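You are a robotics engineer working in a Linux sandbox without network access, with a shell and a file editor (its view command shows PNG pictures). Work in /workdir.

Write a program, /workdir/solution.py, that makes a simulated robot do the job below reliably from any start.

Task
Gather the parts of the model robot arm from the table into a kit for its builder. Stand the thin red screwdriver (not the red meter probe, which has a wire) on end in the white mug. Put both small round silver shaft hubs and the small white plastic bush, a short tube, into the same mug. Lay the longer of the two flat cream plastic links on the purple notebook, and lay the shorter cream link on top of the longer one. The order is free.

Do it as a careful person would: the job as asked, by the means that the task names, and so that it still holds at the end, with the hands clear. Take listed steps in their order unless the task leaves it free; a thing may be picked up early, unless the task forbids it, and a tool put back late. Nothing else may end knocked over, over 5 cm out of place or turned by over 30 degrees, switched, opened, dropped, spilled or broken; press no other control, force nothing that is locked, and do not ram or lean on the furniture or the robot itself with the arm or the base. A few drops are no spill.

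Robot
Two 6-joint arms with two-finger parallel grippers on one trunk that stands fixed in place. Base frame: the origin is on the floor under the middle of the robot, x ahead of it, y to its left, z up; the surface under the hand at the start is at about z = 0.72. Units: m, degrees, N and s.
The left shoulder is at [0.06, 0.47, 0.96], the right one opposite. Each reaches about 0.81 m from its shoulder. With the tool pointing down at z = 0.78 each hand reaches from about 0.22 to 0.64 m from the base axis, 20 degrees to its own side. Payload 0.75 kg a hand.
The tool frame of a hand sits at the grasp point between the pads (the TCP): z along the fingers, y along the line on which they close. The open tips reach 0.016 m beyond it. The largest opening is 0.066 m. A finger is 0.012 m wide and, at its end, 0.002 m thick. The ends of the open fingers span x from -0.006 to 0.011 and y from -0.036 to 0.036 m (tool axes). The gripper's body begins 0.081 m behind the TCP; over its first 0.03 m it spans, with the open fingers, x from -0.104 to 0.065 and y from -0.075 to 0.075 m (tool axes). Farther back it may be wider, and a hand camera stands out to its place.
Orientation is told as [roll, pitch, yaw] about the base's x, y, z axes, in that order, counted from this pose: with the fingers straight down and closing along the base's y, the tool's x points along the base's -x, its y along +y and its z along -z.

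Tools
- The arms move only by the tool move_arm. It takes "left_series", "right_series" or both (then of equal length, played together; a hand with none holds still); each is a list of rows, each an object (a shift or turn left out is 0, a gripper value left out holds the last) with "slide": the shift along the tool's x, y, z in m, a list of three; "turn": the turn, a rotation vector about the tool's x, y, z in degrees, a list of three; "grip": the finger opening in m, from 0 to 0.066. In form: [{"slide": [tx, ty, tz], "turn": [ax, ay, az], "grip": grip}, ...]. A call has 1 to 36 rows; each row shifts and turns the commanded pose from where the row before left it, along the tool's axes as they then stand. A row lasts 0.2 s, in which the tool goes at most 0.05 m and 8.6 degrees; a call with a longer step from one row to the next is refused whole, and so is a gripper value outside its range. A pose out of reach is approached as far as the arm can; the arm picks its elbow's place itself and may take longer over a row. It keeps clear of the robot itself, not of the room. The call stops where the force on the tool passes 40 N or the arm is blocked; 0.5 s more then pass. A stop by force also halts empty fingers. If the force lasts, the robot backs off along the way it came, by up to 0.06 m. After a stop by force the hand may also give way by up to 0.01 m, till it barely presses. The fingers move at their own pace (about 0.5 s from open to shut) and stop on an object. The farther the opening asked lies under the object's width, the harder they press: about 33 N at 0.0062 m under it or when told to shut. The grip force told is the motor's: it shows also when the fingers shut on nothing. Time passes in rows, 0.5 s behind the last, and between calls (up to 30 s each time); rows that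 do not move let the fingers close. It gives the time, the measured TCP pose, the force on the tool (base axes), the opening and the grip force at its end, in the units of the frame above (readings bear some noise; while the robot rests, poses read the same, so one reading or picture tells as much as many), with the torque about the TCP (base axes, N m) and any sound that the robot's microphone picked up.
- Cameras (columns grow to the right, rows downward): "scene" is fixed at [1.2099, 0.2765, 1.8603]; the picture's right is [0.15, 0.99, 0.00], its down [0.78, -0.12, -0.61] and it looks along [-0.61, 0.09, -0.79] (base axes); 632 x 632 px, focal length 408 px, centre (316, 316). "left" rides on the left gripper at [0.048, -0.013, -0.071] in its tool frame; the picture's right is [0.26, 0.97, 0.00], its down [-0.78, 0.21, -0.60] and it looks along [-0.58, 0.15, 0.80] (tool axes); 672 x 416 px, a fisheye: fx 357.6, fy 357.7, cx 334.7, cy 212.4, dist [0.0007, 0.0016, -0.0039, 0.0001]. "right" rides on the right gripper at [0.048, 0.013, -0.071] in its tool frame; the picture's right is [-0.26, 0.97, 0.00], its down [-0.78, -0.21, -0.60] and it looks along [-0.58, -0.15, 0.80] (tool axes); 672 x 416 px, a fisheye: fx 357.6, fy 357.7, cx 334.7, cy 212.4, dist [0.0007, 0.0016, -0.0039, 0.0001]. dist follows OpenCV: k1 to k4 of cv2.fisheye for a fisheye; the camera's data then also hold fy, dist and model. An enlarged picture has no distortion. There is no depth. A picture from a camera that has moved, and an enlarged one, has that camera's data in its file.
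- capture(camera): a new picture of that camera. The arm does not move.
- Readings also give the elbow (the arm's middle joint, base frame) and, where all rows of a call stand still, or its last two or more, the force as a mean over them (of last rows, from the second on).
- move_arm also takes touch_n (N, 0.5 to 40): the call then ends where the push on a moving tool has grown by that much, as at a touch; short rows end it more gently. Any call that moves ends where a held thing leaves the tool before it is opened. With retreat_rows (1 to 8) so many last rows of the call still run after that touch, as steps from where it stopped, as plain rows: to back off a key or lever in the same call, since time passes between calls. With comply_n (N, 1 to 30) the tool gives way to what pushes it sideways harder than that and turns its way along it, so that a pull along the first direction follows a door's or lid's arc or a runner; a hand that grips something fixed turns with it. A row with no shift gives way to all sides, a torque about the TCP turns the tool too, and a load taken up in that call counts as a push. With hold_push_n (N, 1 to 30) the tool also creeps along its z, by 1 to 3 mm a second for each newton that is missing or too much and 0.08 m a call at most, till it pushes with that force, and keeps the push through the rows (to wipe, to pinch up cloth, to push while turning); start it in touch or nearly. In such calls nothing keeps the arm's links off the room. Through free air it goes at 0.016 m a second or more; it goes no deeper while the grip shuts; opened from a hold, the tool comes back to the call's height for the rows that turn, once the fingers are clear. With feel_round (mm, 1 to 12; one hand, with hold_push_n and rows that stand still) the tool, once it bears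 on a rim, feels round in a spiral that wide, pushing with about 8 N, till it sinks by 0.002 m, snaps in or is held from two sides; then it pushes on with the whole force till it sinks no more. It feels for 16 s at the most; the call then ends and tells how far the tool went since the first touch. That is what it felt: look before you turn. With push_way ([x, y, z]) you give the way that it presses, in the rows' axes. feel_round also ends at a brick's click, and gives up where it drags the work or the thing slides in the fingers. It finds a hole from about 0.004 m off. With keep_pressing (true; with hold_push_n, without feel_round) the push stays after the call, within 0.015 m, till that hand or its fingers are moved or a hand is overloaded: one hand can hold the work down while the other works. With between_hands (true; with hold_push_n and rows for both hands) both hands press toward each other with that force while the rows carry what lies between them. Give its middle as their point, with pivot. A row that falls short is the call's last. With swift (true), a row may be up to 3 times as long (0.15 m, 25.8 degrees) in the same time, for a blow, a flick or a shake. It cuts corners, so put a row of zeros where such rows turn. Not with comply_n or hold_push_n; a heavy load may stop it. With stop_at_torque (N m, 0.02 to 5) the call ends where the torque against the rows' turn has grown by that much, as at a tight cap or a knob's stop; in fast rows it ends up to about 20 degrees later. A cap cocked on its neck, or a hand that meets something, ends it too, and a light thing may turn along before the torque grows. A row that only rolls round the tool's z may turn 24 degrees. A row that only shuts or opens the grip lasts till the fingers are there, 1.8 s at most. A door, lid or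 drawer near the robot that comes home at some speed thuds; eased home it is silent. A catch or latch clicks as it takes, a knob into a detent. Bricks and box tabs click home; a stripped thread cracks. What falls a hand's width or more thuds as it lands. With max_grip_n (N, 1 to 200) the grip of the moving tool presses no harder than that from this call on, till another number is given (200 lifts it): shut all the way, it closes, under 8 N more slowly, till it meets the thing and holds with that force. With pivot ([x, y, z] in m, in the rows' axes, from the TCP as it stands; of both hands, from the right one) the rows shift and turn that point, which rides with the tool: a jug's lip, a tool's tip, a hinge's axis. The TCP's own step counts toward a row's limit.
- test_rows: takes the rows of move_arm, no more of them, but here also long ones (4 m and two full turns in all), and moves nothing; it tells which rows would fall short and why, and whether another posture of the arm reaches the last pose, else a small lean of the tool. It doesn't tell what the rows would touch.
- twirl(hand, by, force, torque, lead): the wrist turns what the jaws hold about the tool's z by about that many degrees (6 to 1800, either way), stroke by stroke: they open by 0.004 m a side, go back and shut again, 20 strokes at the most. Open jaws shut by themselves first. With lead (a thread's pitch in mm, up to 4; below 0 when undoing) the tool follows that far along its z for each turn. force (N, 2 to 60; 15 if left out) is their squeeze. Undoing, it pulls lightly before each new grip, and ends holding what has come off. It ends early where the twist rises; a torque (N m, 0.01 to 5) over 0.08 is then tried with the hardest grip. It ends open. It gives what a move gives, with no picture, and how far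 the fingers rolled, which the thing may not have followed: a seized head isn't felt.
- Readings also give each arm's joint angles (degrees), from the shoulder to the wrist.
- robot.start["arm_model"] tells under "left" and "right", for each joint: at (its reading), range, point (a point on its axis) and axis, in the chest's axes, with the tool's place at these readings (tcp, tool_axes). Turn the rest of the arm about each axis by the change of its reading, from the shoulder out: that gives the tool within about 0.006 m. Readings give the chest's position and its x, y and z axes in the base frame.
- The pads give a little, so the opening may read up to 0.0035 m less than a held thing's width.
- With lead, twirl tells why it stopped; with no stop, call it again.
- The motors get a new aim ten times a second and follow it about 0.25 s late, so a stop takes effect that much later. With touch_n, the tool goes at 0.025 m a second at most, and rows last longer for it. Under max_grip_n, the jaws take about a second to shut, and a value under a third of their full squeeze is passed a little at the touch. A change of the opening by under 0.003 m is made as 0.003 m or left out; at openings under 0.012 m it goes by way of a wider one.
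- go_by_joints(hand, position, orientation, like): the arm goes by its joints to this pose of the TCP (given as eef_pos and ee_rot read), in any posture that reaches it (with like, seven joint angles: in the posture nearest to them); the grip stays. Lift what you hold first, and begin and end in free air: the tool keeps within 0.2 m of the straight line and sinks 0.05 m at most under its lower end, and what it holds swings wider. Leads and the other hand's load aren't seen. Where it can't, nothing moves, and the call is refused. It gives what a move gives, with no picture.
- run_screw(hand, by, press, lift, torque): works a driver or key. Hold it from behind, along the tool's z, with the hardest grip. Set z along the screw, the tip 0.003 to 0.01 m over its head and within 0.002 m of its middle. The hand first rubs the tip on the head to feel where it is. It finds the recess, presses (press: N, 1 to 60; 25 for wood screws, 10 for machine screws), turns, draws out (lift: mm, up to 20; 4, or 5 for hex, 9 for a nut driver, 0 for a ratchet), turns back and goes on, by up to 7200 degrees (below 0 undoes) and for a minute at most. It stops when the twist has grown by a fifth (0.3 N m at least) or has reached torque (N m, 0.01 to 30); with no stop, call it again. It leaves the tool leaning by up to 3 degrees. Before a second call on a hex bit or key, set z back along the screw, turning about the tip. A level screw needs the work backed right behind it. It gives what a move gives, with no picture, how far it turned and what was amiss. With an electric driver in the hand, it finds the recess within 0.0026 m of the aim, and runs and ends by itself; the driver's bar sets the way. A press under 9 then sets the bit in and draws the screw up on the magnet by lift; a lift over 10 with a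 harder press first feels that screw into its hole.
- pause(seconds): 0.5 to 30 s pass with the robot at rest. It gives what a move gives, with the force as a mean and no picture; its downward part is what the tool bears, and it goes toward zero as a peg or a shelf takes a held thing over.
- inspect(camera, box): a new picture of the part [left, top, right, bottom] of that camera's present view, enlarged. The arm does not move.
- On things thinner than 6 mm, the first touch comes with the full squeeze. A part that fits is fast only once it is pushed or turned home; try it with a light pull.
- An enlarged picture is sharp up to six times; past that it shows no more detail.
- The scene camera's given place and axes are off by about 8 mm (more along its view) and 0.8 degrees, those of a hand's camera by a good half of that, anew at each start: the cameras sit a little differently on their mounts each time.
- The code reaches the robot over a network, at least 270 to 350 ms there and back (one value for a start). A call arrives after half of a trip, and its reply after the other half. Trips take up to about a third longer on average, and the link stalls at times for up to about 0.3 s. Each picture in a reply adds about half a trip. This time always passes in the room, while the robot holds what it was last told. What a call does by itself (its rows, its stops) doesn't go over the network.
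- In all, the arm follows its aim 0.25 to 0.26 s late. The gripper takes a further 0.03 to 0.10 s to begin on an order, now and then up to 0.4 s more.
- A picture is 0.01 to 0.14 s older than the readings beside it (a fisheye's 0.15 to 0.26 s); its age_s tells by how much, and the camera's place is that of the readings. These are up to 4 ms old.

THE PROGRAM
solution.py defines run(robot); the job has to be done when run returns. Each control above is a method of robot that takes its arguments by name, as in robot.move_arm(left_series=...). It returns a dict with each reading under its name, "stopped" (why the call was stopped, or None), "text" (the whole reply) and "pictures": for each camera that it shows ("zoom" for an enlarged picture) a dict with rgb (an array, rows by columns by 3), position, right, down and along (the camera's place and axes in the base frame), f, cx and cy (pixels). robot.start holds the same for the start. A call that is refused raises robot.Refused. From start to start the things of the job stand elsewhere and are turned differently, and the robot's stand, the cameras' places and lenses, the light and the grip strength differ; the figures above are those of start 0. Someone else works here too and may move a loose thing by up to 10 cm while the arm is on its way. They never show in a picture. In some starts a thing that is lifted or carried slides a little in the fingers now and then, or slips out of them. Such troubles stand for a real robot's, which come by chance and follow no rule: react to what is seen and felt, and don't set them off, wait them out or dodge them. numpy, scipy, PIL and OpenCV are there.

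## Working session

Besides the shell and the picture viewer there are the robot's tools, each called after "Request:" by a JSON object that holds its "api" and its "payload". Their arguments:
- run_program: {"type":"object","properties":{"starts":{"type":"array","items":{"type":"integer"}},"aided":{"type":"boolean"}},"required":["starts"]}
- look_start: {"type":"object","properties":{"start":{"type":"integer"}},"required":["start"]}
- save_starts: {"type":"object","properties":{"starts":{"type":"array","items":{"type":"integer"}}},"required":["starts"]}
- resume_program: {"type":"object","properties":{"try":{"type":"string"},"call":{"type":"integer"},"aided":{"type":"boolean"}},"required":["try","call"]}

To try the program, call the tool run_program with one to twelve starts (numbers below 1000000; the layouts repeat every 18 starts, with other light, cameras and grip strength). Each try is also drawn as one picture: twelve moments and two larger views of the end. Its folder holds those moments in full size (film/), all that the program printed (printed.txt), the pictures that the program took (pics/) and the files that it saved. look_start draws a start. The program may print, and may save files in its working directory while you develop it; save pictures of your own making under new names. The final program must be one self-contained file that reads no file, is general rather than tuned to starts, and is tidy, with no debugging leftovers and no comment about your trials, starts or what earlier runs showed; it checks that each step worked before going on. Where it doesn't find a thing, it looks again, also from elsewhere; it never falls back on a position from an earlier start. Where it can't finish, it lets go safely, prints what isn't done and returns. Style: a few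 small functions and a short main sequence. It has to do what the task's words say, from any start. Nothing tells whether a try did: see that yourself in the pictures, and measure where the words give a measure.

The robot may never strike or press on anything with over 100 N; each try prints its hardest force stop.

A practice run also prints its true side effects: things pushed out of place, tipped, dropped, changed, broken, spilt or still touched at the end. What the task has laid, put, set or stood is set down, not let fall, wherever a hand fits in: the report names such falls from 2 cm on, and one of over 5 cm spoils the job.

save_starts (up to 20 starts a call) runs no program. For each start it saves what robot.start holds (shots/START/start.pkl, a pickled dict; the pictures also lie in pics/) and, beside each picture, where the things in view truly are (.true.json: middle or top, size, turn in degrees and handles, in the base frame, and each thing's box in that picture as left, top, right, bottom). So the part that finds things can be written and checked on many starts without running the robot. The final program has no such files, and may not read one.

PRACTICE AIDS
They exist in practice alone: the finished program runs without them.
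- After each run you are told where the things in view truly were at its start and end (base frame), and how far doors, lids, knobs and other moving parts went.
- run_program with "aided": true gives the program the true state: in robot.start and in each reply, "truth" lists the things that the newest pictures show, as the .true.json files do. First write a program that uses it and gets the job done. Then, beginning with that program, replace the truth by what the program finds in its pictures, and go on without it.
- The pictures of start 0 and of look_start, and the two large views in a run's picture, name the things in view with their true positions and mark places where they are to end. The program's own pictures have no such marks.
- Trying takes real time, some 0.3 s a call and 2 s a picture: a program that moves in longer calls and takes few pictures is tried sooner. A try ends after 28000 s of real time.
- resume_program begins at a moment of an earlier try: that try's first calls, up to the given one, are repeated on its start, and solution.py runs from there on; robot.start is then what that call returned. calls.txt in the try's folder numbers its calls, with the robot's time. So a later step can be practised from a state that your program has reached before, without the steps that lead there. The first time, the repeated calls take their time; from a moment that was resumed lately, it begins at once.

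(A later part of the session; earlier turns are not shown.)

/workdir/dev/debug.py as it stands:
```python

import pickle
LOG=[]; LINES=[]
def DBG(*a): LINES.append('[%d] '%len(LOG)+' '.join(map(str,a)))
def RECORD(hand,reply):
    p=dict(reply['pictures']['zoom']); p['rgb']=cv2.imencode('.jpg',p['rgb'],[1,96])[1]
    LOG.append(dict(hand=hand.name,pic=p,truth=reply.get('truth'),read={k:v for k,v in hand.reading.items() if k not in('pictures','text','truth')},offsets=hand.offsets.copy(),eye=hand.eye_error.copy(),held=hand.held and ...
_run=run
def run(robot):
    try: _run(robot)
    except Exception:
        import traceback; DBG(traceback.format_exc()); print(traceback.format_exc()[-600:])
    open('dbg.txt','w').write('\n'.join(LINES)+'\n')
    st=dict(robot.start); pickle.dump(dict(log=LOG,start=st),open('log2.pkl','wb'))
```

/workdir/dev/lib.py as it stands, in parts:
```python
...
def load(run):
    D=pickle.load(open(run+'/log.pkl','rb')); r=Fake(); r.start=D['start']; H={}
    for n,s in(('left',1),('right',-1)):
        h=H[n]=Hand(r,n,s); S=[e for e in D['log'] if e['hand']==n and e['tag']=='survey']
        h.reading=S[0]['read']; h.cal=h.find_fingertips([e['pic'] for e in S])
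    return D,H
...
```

```bash
cd /workdir; for s in 24 25; do echo == $s; wc -l runs/009_start$s/dbg.txt; grep -v search runs/009_start$s/dbg.txt | sed 's/the force on the tool changed by as much as w\?/T/' | cut -c1-130 | head -85; done
```

```text
== 24
232 runs/009_start24/dbg.txt
[6] right eye [-0.4 -4.9  0.4] offsets [ 1.1 -0.1  0.1 -2.9  0.4 -1.2]
[12] left eye [-0.2 -3.2 -2.6] offsets [ 2.5 -0.1 -0.4 -6.6  1.6 -0.4]
[12] plan hub [ 0.333 -0.165  0.72 ] -1 [0.0, inf] right None
[13] plan hub [ 0.333 -0.168  0.72 ] -1 [0.0] right None
[14] confirm hub e1.00 s1.00 [1. 0.] [-0.8 -1.6 -0.5]
[14] pick hub yaw -2 pitch -0 miss [0.8 0.9 1.8]
[15] confirm mug e0.73 s0.68 [1.   0.22] [-3.4 -1.1  1.5]
[15] place hub yaw 0 pitch 0 miss [ 1.  -0.3 -1.7] 0.018
[15] plan hub [ 0.293 -0.113  0.72 ] -3 [0.0, inf] right None
[16] plan hub [ 0.292 -0.113  0.72 ] -1 [0.0] right None
[17] confirm hub e1.00 s1.00 [1. 0.] [-0.3 -2.9 -0.2]
[17] pick hub yaw -1 pitch -0 miss [-0.4 -1.7 -0.3]
[18] confirm mug e0.81 s0.68 [1.   0.19] [-2.6  0.3  0.9]
[18] place hub yaw 0 pitch 0 miss [-1.  -0.4 -2.9] 0.0183
[18] plan bush [ 0.339 -0.354  0.72 ] 77 [1.5, inf] right None
[19] plan bush [ 0.339 -0.358  0.72 ] 77 [1.9] right None
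[20] confirm bush e1.00 s1.00 [1. 0.] [ 1.2 -0.3 -0.9]
[20] pick bush yaw 77 pitch 40 miss [ 0.8  0.2 -0.1]
[21] confirm mug e0.72 s0.70 [1.   0.62] [2.2 2.3 1.6]
[21] place bush yaw 90 pitch 0 miss [ 0.1 -0.5 -1.1] 0.0198
[21] plan long link [0.323 0.136 0.72 ] 89 [0.8, 4.2] right None
[22] plan long link [0.316 0.146 0.72 ] 88 [0.9] right None
[22] STOP right  [-1.3160e+02 -1.4120e+02  7.2700e+01 -6.1000e+00  2.2000e+00  2.3117e+03]
[22] plan long link [0.316 0.146 0.72 ] 88 [1.0, 3.6] right None
[22] STOP right ): the force on the tool passed its limit at 4 [ -6.6  -6.2  -2.7 -47.8  15.5 -85.6]
[23] plan long link [0.314 0.142 0.72 ] 89 [0.8] right None
[24] confirm long link e1.00 s1.00 [1.   0.19] [0.9 1.4 1.7]
[24] STOP right : T [-1.5 -3.6 15.9 -5.8  1.6  7.8]
[24] STOP right : T [-1.9 -3.1 16.2 -2.3  3.  10.6]
[24] pick long link yaw -92 pitch 30 miss [ 3.2 -1.8 36.2]
[24] MISSED 0.0361678151692536 0.0598
[24] plan long link [0.315 0.144 0.72 ] 88 [0.7, 3.6] right None
[24] STOP right  [  -35.4  -116.9    18.4     7.4    39.4 -2773.3]
[25] plan long link [0.319 0.146 0.72 ] 89 [1.1] right None
[26] confirm long link e1.00 s0.80 [1.   0.26] [-4.4 -2.7  1.5]
[26] STOP right : T [-3.8 -3.1  4.2 -5.7  3.4  5.5]
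[26] STOP right : T [-2.6 -1.   7.3 -0.7  1.2  4.4]
[26] pick long link yaw -92 pitch 30 miss [ 1.  -2.6  7.3]
[26] MISSED 0.007284061170013234 0.0598
[26] plan long link [0.315 0.143 0.72 ] 88 [0.7, 3.6] right None
[26] STOP right  [  -37.5  -118.8    14.6   -43.2    -6.1 -2924.4]
[27] plan long link [0.319 0.144 0.72 ] 89 [1.0] right None
[28] confirm long link e1.00 s0.99 [1.   0.21] [-3.6 -1.4  1. ]
[28] STOP right : T [ -1.7  -2.5  -0.   -9.3   7.8 -11.8]
[28] pick long link yaw -92 pitch 30 miss [ 2.5 -1.7 -0. ]
[29] held long link e0.86 0 0 [-1.7 -0.2  1.1] [ 0.2 -1.6 -1.2]
[29] confirm notebook e1.00 s0.36 [1. 0.] [-5.3 -7.1 -2.9]
[31] held long link e0.86 0 0 [-0.1 -0.  -0.2] [ 0.1 -0.2  0.1]
[31] confirm notebook e1.00 s0.24 [1. 0.] [ 1.6  1.  -4.5]
[31] STOP right : T [ -1.8  -3.1   7.  -13.7   5.3   0.7]
[31] STOP right : T [-1.1 -2.4  7.4 -9.9  5.  -0.3]
[31] place long link yaw 112 pitch 28 miss [-1.1 -2.4  5.4] 0.0375
[33] check long link [ 0.447  -0.1378  0.735 ]
[33] plan short link [0.462 0.114 0.72 ] 8 [inf, 0.9] left None
[34] plan short link [0.457 0.115 0.72 ] 8 [1.0] left None
[35] confirm short link e1.00 s1.00 [1.   0.06] [-2.4 -1.4  0.8]
[35] pick short link yaw -173 pitch 30 miss [-0.1 -2.2  0.4]
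[36] held short link e0.86 0 0 [ 1.2 -0.4  1.2] [ 0.2 -0.7  0. ]
[36] confirm long link e0.00 s0.00 [1. 0.] [0. 0. 0.]
[36] STOP left  T [-0.9  3.9  1.7 10.1  1.   2.3]
[36] STOP left  T [-0.4  3.7 22.1  9.3 -2.4  2.5]
[36] place short link yaw 111 pitch 29 miss [-0.4  3.7 20.1] 0.0384
[36] STOP left  the force on the tool passed its limit at 40  [-12.   16.2   3.6  28.7 -11.  522.6]
[39] held short link e0.86 -8 0 [-0.4 -0.2 -0.3] [ 0.   0.7 -0.1]
[39] confirm long link e1.00 s0.31 [1.   0.04] [-3.6  2.   2.8]
[39] STOP left  T [-1.9  1.  12.5 13.3 13.3 -0.2]
[39] STOP left  T [-2.1  0.6 12.8 10.4 14.4 -3.5]
[39] place short link yaw 156 pitch 30 miss [-2.1  0.6 30.8] 0.0384
[41] held short link e0.91 0 0 [-0.2  0.  -0.2] [-0.  -0.6  0.2]
[41] confirm long link e0.00 s0.00 [1. 0.] [0. 0. 0.]
[41] STOP left  T [ 1.   0.1  9.6 -7.2 -6.1  2.1]
[41] STOP left  T [  0.9  -1.   11.4 -11.8  -4.1   0.1]
[41] place short link yaw 110 pitch 29 miss [ 0.9 -1.  29.4] 0.0384
[43] held short link e0.90 0 0 [-0.3 -0.1 -0.2] [-0.2  0.6 -0.1]
[43] confirm long link e1.00 s0.35 [1.   0.11] [-0.6  0.6  2.7]
[43] STOP left  T [-0.1  2.4 10.8 16.8 10.7 -0.7]
[43] STOP left  T [ 1.1  0.3 12.2  3.7  4.1  3.8]
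[43] place short link yaw 156 pitch 30 miss [ 1.1  0.3 30.2] 0.0384
[45] held short link e0.90 0 0 [-0.1  0.1 -0.2] [ 0.3 -0.3 -0.1]
[45] confirm long link e1.00 s0.01 [1. 0.] [0.4 0.1 0. ]
[45] place short link yaw 111 pitch 30 miss [ 1.1 -1.  26.2] 0.0384
[47] held short link e0.97 0 0 [-0.2  0.1 -0.3] [ 0.2 -0.   0.1]
[47] STOP left  T [-0.7  3.4  2.2  8.5  0.5 -0.4]
[47] place short link yaw -172 pitch 30 miss [-0.7  3.4  0.2] 0.0384
[47] plan short link [0.456 0.118 0.72 ] 8 [inf, 1.0] left None
== 25
252 runs/009_start25/dbg.txt
[6] right eye [ 2.3 -1.3 -4.3] offsets [-0.7 -0.1 -0.1  2.  -2.4 -2.8]
[12] left eye [-5.8  4.5  8.9] offsets [-1.1  0.3 -0.   3.3 -0.2 -1.4]
[12] plan hub [ 0.412 -0.052  0.72 ] 0 [0.2, inf] right None
[13] plan hub [ 0.424 -0.057  0.72 ] -1 [0.2] right None
[14] confirm hub e1.00 s1.00 [1. 0.] [ 1.   2.7 -1.1]
[14] STOP right : T [ -3.   -3.5  -6.1 -15.6   9.7   7.9]
[14] STOP right : T [ -3.   -3.3  14.1 -14.1  10.4   7.8]
[14] pick hub yaw 29 pitch -0 miss [-4.2 -1.4 14.1]
[14] MISSED 0.014095035255020982 0.0399
[14] plan hub [ 0.425 -0.055  0.72 ] -1 [0.2, inf] right None
[14] STOP right ): the force on the tool passed its limit at 4 [   4.5   -4.4   -1.7   42.8   47.2 -330.2]
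[15] plan hub [ 0.423 -0.055  0.72 ] 0 [0.2] right None
[16] confirm hub e1.00 s1.00 [0.98 0.  ] [ 3.1  1.9 -0.8]
[16] STOP right : T [-2.1 -3.  11.8 -5.3  6.2 -5.3]
[16] STOP right : T [-1.4 -2.3 12.6 -2.1  3.9 -5.4]
[16] pick hub yaw 30 pitch -0 miss [-2.4 -1.3 32.6]
[16] MISSED 0.03262394934668578 0.0399
[16] plan hub [ 0.426 -0.054  0.72 ] 0 [0.1, inf] right None
[17] plan hub [ 0.423 -0.054  0.72 ] 0 [0.2] right None
[18] confirm hub e1.00 s1.00 [1. 0.] [ 3.7 -0.1 -1. ]
[18] STOP right : T [-3.8 -0.7 14.4 -2.2  1.   5.7]
[18] STOP right : T [-3.2 -0.2 15.1  0.2  0.2  5.7]
[18] pick hub yaw 30 pitch -0 miss [-2.8  1.4 35.1]
[18] MISSED 0.03512009411610473 0.0399
[18] plan hub [0.41 0.04 0.72] 1 [0.3, inf] right None
[18] STOP right ): the force on the tool passed its limit at 4 [  -3.   -26.9    0.9   -1.    62.7 -314.1]
[19] plan hub [0.41  0.039 0.72 ] 0 [0.3] right None
[20] confirm hub e1.00 s1.00 [1. 0.] [-2.3 -1.4 -0.5]
[20] STOP right : T [-0.2 -0.7 12.7 -5.2  7.1 -4. ]
[20] STOP right : T [ 1.   0.3 13.2  2.8 -0.7  0.2]
[20] pick hub yaw -150 pitch 20 miss [-1.   0.3 33.2]
[20] MISSED 0.03319154116884915 0.0399
[20] plan hub [ 0.423 -0.054  0.72 ] 0 [0.2, inf] right None
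[21] plan hub [ 0.424 -0.054  0.72 ] 0 [0.2] right None
[22] confirm hub e1.00 s1.00 [1. 0.] [ 2.9  0.2 -0.6]
[22] STOP right : T [-2.3 -1.1 10.6 -1.3  7.8  2.2]
[22] STOP right : T [-2.9 -2.6 11.  -6.8 10.8  2.5]
[22] pick hub yaw 30 pitch -0 miss [-3.8 -0.8 31. ]
[22] MISSED 0.030983056439574108 0.0399
[22] plan hub [0.41 0.04 0.72] 1 [0.3, inf] right None
[22] STOP right ): the force on the tool passed its limit at 4 [  -3.   -26.     2.7   -0.4   56.1 -300.7]
[23] plan hub [0.41  0.039 0.72 ] 0 [0.3] right None
[24] confirm hub e1.00 s1.00 [1. 0.] [-2.2 -1.9 -0.6]
[24] STOP right : T [ -1.2  -5.4   2.8 -22.1  10.4  -1.6]
[24] pick hub yaw -150 pitch 20 miss [3.7 4.1 2.8]
[24] MISSED 0.002849761657969574 0.0
[24] plan hub [ 0.423 -0.054  0.72 ] 2 [0.2, inf] right None
[25] plan hub [ 0.424 -0.054  0.72 ] 0 [0.2] right None
[26] confirm hub e1.00 s1.00 [1. 0.] [ 2.6  0.1 -1.1]
[26] STOP right : T [ 0.   0.9 11.8  6.4 -3.4  1. ]
[26] STOP right : T [-0.3  0.6 11.8  4.1 -2.6  1.1]
[26] pick hub yaw 30 pitch -0 miss [ 0.   0.7 31.8]
[26] MISSED 0.031776946752893664 0.0399
[26] plan hub [0.407 0.038 0.72 ] 0 [0.3, inf] right None
[26] STOP right ): the force on the tool passed its limit at 4 [   0.2  -10.    10.4  -28.1   34.1 -107.8]
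[27] plan hub [0.44 0.05 0.72] -6 [2.0, inf] right None
[28] plan hub [0.442 0.053 0.72 ] -1 [1.3] right None
[29] confirm hub e1.00 s1.00 [1.   0.05] [-1.3 -0.1 -1.3]
[29] STOP right : T [ -2.8  -2.7  10.6 -10.6  10.2  -2.4]
[29] STOP right : T [ -3.1  -3.   10.7 -14.   10.3   1.2]
[29] pick hub yaw -91 pitch 30 miss [ 3.  -3.  10.7]
[29] MISSED 0.010666901503698423 0.0399
[29] plan hub [ 0.421 -0.057  0.72 ] 10 [0.2, inf] right None
[30] plan hub [ 0.424 -0.054  0.72 ] 0 [0.2] right None
[31] confirm hub e1.00 s1.00 [1. 0.] [2.5 0.6 0.2]
[31] STOP right : T [-2.4 -2.4  4.4 -6.9  3.7 -0.1]
[31] STOP right : T [-2.9 -1.2  4.9 -2.3  6.1 -0.3]
[31] STOP right : T [-2.6 -0.8 24.9  0.   5.3 -0.4]
[31] pick hub yaw 30 pitch -0 miss [-2.6  0.6 24.9]
[31] MISSED 0.024948161700000027 0.0399
[31] plan hub [0.441 0.053 0.72 ] -1 [1.2, inf] right None
[31] STOP right ): the force on the tool passed its limit at 4 [ -2.3  -6.2   5.2 -35.1  23.  -43.6]
[32] plan hub [0.439 0.051 0.72 ] 1 [1.2] right None
[33] confirm hub e1.00 s1.00 [1. 0.] [ 1.   2.3 -2.2]
[33] STOP right : T [  0.4  -2.7  23.3  11.9  -2.7 -10.3]
[33] STOP right : T [  2.4  -1.3  25.7  17.  -10.5  -9.2]
[33] pick hub yaw -89 pitch 30 miss [ 1.3  2.3 45.7]
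[33] MISSED 0.045700295670683344 0.0399
[33] plan hub [0.44  0.053 0.72 ] 1 [1.5, inf] right None
[33] STOP right ): the force on the tool passed its limit at 4 [  -47.2   -78.9    -6.9   -41.4   -28.3 -1185.9]
[34] plan hub [ 0.426 -0.053  0.72 ] 0 [0.1, inf] right None
[35] plan hub [ 0.424 -0.053  0.72 ] 0 [0.2] right None
[36] confirm hub e1.00 s1.00 [1. 0.] [ 2.7 -0.4 -0.2]
[36] STOP right : T [-2.3 -1.2 -0.8 -4.   6.  -1.6]
[36] STOP right : T [ 0.6  2.2 16.3 12.4 -7.2 -2.7]
```

```bash
cd /workdir; ls runs/009_start25; grep -n -i "stop" runs/009_start25/calls.txt | cut -c1-260 | head -12; sed -n 1,5p runs/009_start25/calls.txt | cut -c1-300
```

```text
calls.txt
dbg.txt
film
film.png
log2.pkl
pics
printed.txt
solution.py
1 2.3 s move_arm
2 5.3 s move_arm
3 5.6 s inspect
4 7.9 s move_arm
5 8.2 s inspect
```

```bash
cd /workdir; cat > dev/jl.py <<'E'
import sys,pickle,numpy as np
D=pickle.load(open(sys.argv[1]+'/log2.pkl','rb'))
for k in map(int,sys.argv[2:]):
    e=D['log'][k-1]; r=e['read']; h=e['hand']
    print(k,h,'aim',np.round(e['aim'][0],3),round(e['aim'][1]),round(e['aim'][2]),'J',r[h+'_joint angles'],'F',r[h+'_wrist_force'],r[h+'_ft_torque'],str(r['stopped'])[:260])
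E
python dev/jl.py runs/009_start25 12 13 14 15 16 17 18 19 22 23 26 27 31 32 33 34; echo; python dev/jl.py runs/009_start24 21 22 23 24 25 26 27 36 37; python - <<'E'
import pickle
D=pickle.load(open('/workdir/runs/009_start25/log2.pkl','rb'))
for j in D['start']['arm_model']['right']['joints'] if isinstance(D['start']['arm_model']['right'],dict) and 'joints' in D['start']['arm_model']['right'] else [D['start']['arm_model']['right']]: print(j)
E
```

```text
12 left aim [0.435 0.083 1.013] -150 25 J [55.1, 38.6, 0.0, 47.5, -24.9, 93.2, -96.8] F [18.3, -27.1, 5.8] [0.18, 0.24, 0.21] None
13 right aim [ 0.4   -0.04   0.893] 0 10 J [49.5, 51.2, 0.0, 39.5, 5.5, 97.7, 52.0] F [5.3, 4.5, 6.1] [-0.24, 0.07, -0.01] None
14 right aim [ 0.426 -0.057  0.779] 29 0 J [49.4, 52.2, 0.0, 59.2, -1.5, 70.4, 22.2] F [3.7, 5.5, 5.0] [-0.13, 0.24, -0.05] None
15 right aim [ 0.399 -0.046  0.889] 116 21 J [58.4, 55.0, 0.0, 36.8, -19.9, 102.5, -57.3] F [-8.2, -14.4, -1.0] [-0.07, -0.03, 0.01] stopped in row 15 (right hand): the force on the tool passed its limit at 40 N (the readings are from after the stop); the commanded pose is now the measured one
16 right aim [ 0.425 -0.054  0.779] 30 0 J [49.2, 53.2, 0.0, 58.9, -1.5, 70.8, 21.4] F [6.6, 7.7, 3.1] [-0.22, 0.22, -0.01] None
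17 right aim [ 0.396 -0.04   0.891] 135 25 J [61.1, 49.9, 0.0, 49.2, -26.1, 92.3, -70.1] F [13.6, 23.7, 0.6] [-0.13, 0.14, -0.08] None
18 right aim [ 0.425 -0.053  0.779] 30 0 J [49.6, 52.8, 0.0, 58.9, -1.9, 70.9, 20.7] F [6.9, 9.1, 2.6] [-0.26, 0.13, 0.01] None
19 right aim [0.374 0.009 0.891] 147 22 J [64.7, 55.9, 0.0, 34.9, -23.4, 96.2, -81.3] F [4.3, 7.6, 1.5] [0.2, -0.16, 0.16] stopped in row 20 (right hand): the force on the tool passed its limit at 40 N (the readings are from after the stop); the commanded pose is now the measured one
22 right aim [ 0.425 -0.053  0.779] 30 0 J [49.2, 52.8, 0.0, 58.2, -1.6, 71.2, 21.0] F [5.2, 4.7, 4.3] [-0.21, 0.16, 0.05] None
23 right aim [0.374 0.01  0.893] 148 22 J [64.8, 55.8, 0.0, 34.8, -23.7, 96.0, -82.0] F [-2.0, -3.8, -0.9] [0.22, -0.19, 0.15] stopped in row 20 (right hand): the force on the tool passed its limit at 40 N (the readings are from after the stop); the commanded pose is now the measured one
26 right aim [ 0.425 -0.053  0.779] 30 0 J [49.5, 52.3, 0.0, 57.9, -1.4, 71.8, 20.8] F [5.8, 8.4, 3.7] [-0.18, 0.21, 0.01] None
27 right aim [0.375 0.024 0.901] 159 24 J [66.1, 56.1, 0.0, 33.3, -25.7, 94.1, -91.9] F [-3.4, -8.5, -0.7] [-0.06, -0.08, 0.07] stopped in row 21 (right hand): the force on the tool passed its limit at 40 N (the readings are from after the stop); the commanded pose is now the measured one
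31 right aim [ 0.425 -0.053  0.779] 30 0 J [49.5, 52.9, 0.0, 58.6, -1.5, 70.7, 21.0] F [6.4, 8.5, 3.3] [-0.13, 0.25, -0.03] None
32 right aim [0.407 0.035 0.896] 178 24 J [63.2, 55.2, 0.0, 36.1, -24.4, 83.8, -110.9] F [-4.2, -9.3, -3.1] [0.03, -0.11, 0.1] stopped in row 23 (right hand): the force on the tool passed its limit at 40 N (the readings are from after the stop); the commanded pose is now the measured one
33 right aim [0.439 0.044 0.778] -89 30 J [47.5, 56.9, 0.0, 55.5, 26.6, 50.4, 122.9] F [8.1, 6.8, 2.7] [-0.21, 0.12, 0.12] None
34 right aim [ 0.362 -0.038  0.884] 112 28 J [63.1, 58.0, 0.0, 34.0, -22.7, 109.4, -50.1] F [4.4, 7.9, 1.8] [0.19, -0.18, 0.16] stopped in row 30 (right hand): the force on the tool passed its limit at 40 N (the readings are from after the stop); the commanded pose is now the measured one

21 right aim [ 0.459 -0.398  0.878] 90 0 J [9.3, 17.4, 0.0, 102.3, 3.1, 59.0, -78.9] F [3.6, 1.4, 6.7] [-0.16, 0.29, 0.03] None
22 right aim [0.284 0.115 0.891] 195 30 J [76.3, 53.4, 0.0, 41.9, -24.8, 72.0, -110.9] F [1.2, 6.3, 5.7] [-0.31, 0.18, -0.13] None
23 right aim [0.289 0.116 0.892] 205 23 J [73.5, 55.0, 0.0, 36.5, -16.3, 74.6, -127.1] F [-2.1, -9.3, -0.7] [0.04, 0.08, 0.02] stopped in row 26 (right hand): the force on the tool passed its limit at 40 N (the readings are from after the stop); the commanded pose is now the measured one
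24 right aim [0.314 0.123 0.777] -91 30 J [61.9, 54.8, 0.0, 59.7, 23.0, 38.2, 142.3] F [2.5, 3.4, 3.7] [-0.27, 0.14, 0.15] None
25 right aim [0.259 0.003 0.913] 51 24 J [63.7, 64.5, 0.0, 14.0, 10.7, 123.6, 17.7] F [-3.8, -5.7, -6.6] [4.28, -1.88, -0.9] None
26 right aim [0.319 0.126 0.777] -91 30 J [61.5, 55.4, 0.0, 59.2, 22.2, 41.7, 142.7] F [2.8, 4.6, 5.5] [-0.3, 0.13, 0.15] None
27 right aim [0.257 0.    0.909] 42 26 J [62.5, 63.8, 0.0, 16.9, 14.8, 122.7, 26.5] F [-9.9, -17.4, -5.3] [2.1, -0.87, -0.57] None
36 left aim [ 0.428 -0.087  0.81 ] 111 30 J [56.7, 56.9, 0.0, 51.3, 3.9, 42.6, 158.6] F [5.6, -8.3, 4.7] [0.23, 0.3, 0.0] None
37 left aim [ 0.388 -0.01   0.882] -150 21 J [65.3, 57.6, 0.0, 33.4, -27.7, 90.3, -88.3] F [9.0, -18.7, 3.4] [0.22, 0.22, 0.11] stopped in row 1 (left hand): the force on the tool passed its limit at 40 N (the readings are from after the stop); the commanded pose is now the measured one
{'at': [52.33, 18.97, 0.0, 75.61, 0.06, 86.25, 52.28], 'range': [[-175.0, 175.0], [-104.0, 70.0], [0.0, 0.0], [2.0, 178.0], [-175.0, 175.0], [-105.0, 126.0], [-175.0, 175.0]], 'point': [[0.06, -0.47, -0.0481], [0.06, -0.47, 0.0], [0.06, -0.47, 0.0], [0.154, -0.3482, 0.2643], [0.2759, -0.1904, 0.2484], [0.3368, -0.1115, 0.2404], [0.3358, -0.1127, 0.1357]], 'axis': [[0.0, 0.0, 1.0], [-0.7915, 0.6111, 0.0], [0.0, 0.0, 0.0], [-0.7915, 0.6111, 0.0], [0.6092, 0.789, -0.0798], [-0.7915, 0.6112, 0.001], [-0.0097, -0.0109, -0.9999]], 'slides': [False, False, False, False, False, False, False], 'tcp': [0.3349, -0.1137, 0.0407], 'tool_axes': [[-1.0, 0.0, 0.0089], [-0.0001, 0.9999, -0.0109], [-0.0089, -0.0109, -0.9999]]}
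```

View /workdir/runs/009_start25/film.png

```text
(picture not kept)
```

```bash
cd /workdir; cat > dev/fr.py <<'E'
import sys,pickle,numpy as np
for run in sys.argv[1:]:
    D=pickle.load(open(run+'/log2.pkl','rb'))
    for h,s in(('right',-1),('left',1)):
        R=[]
        for e in D['log']:
            if e['hand']!=h: continue
            r=e['read']; J=r[h+'_joint angles']; F=np.array(r[h+'_wrist_force']); half=(J[3]-11)/2
            R.append((np.linalg.norm(F)*np.sin(np.radians(half)),half,np.linalg.norm(F)))
        R=np.array(R); R=R[R[:,1]<30]
        if len(R): print(run[-11:],h,len(R),'F*sin(half) max %.1f p90 %.1f'%(R[:,0].max(),np.percentile(R[:,0],90)),'Fmax %.0f'%R[:,2].max())
E
python dev/fr.py runs/008* runs/009*; grep -h "check\|red \|LOST" runs/009*/dbg.txt; cat dev/ev9.py; cat dev/build.sh
```

```text
008_start18 right 9 F*sin(half) max 9.0 p90 8.7 Fmax 29
008_start18 left 6 F*sin(half) max 10.5 p90 10.5 Fmax 34
009_start19 right 61 F*sin(half) max 11.4 p90 10.6 Fmax 38
009_start19 left 71 F*sin(half) max 11.0 p90 10.1 Fmax 33
009_start21 right 50 F*sin(half) max 11.9 p90 9.2 Fmax 34
009_start21 left 12 F*sin(half) max 11.1 p90 10.4 Fmax 36
009_start24 right 26 F*sin(half) max 10.8 p90 9.9 Fmax 36
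009_start24 left 33 F*sin(half) max 10.1 p90 9.0 Fmax 32
009_start25 right 63 F*sin(half) max 11.4 p90 8.9 Fmax 36
009_start25 left 11 F*sin(half) max 10.4 p90 8.8 Fmax 33
[32] check long link [ 0.5122 -0.0797  0.735 ]
[40] LOST short link [ 0.525 -0.03   0.811]
[166] red 399
[33] check long link [ 0.447  -0.1378  0.735 ]
[72] check short link [ 0.4385 -0.0946  0.7498]
[143] red 292
[63] check long link [ 0.5622 -0.0312  0.735 ]
[75] check short link [ 0.5387 -0.0021  0.7515]
import sys,json,time,pickle; sys.path.insert(0,'/workdir')
from solution import *
import solution as S
KIND={'shaft hub':'hub','nylon bush':'bush','mug':'mug','notebook':'notebook','long link':'long link','short link':'short link','insulated screwdriver':'screwdriver'}
class Fake: pass
def layout(i):
    T={};stand=None
    for c in ['scene','left','right']:
        for t in json.load(open(f'shots/{i}/pics/000_{c}.true.json'))['things']:
            if t['name']=='motor stand': stand=np.array(t['centre'])
            if t['name'] in KIND:
                k=KIND[t['name']]; c_=np.r_[t['centre'][:2],TABLE]; yaw=t['yaw']+(90 if k=='screwdriver' else 0)
                if k=='mug': c_=c_-turn(yaw)@[.019,0,0]
                T[k,tuple(t['centre'])]=Thing(k,c_,turn(yaw),1)
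    return list(T.values()),stand
for i in map(int,sys.argv[1:]):
    r=Fake(); r.start=pickle.load(open(f'shots/{i}/start.pkl','rb')); b=Bench(r); b.things,stand=layout(i)
    if stand is None: stand=np.array([.797,.854,0])
    b.bare=(GRID[...,0]>stand[0]-.797+.265)&(apart(GRID,stand[:2]+[-.227,-.744])>.045)
    line=f'{i}:'; t0=time.time()
    for kind,tk,pl in [('hub', 'mug', into_mug), ('hub', 'mug', into_mug), ('bush', 'mug', into_mug),('long link', 'notebook', on_notebook), ('short link', 'long link', on_link), ('screwdriver', 'mug', upright_in)]:
        for step in range(3):
            t,tg=b.known(kind),b.known(tk)
            if not t or not tg: line+=f' {kind}?'; break
            p=b.plan(b.hands,t,pl(tg),{tk,'notebook'}); cost=S.LINES[-1].split('] ')[2].split('[')[-1].replace('np.float64','').replace('(','').replace(')','')
            if not p: line+=f' {kind} NONE'; break
            hand,held,spot=p; b.forget(t); g=pose_for(held,t.at,t.axes)
            line+=f' | {kind[:3]} {hand.name[0]}{g.pitch:.0f} {min(map(float,cost.split(","))):.1f}'
            if spot: b.things.append(spot); line+=f'>({spot.at[0]:.2f},{spot.at[1]:.2f},{spot.yaw:.0f})'; continue
            pose=best_placing(hand,held,pl(tg),b.besides(tk,'notebook'))[1]
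            if tk!='mug':
                n=Thing(kind,pose.at+pose.axes@held.at,pose.axes@held.axes); b.things.append(n); line+=f' y{wrap(n.yaw-tg.yaw):.0f}'
            break
    print(line,'%.0fs'%(time.time()-t0))
cd /workdir; cat dev/p[0-5]_*.py dev/debug.py > solution.py; python -m py_compile solution.py && python -c "import solution"; wc -l solution.py
```

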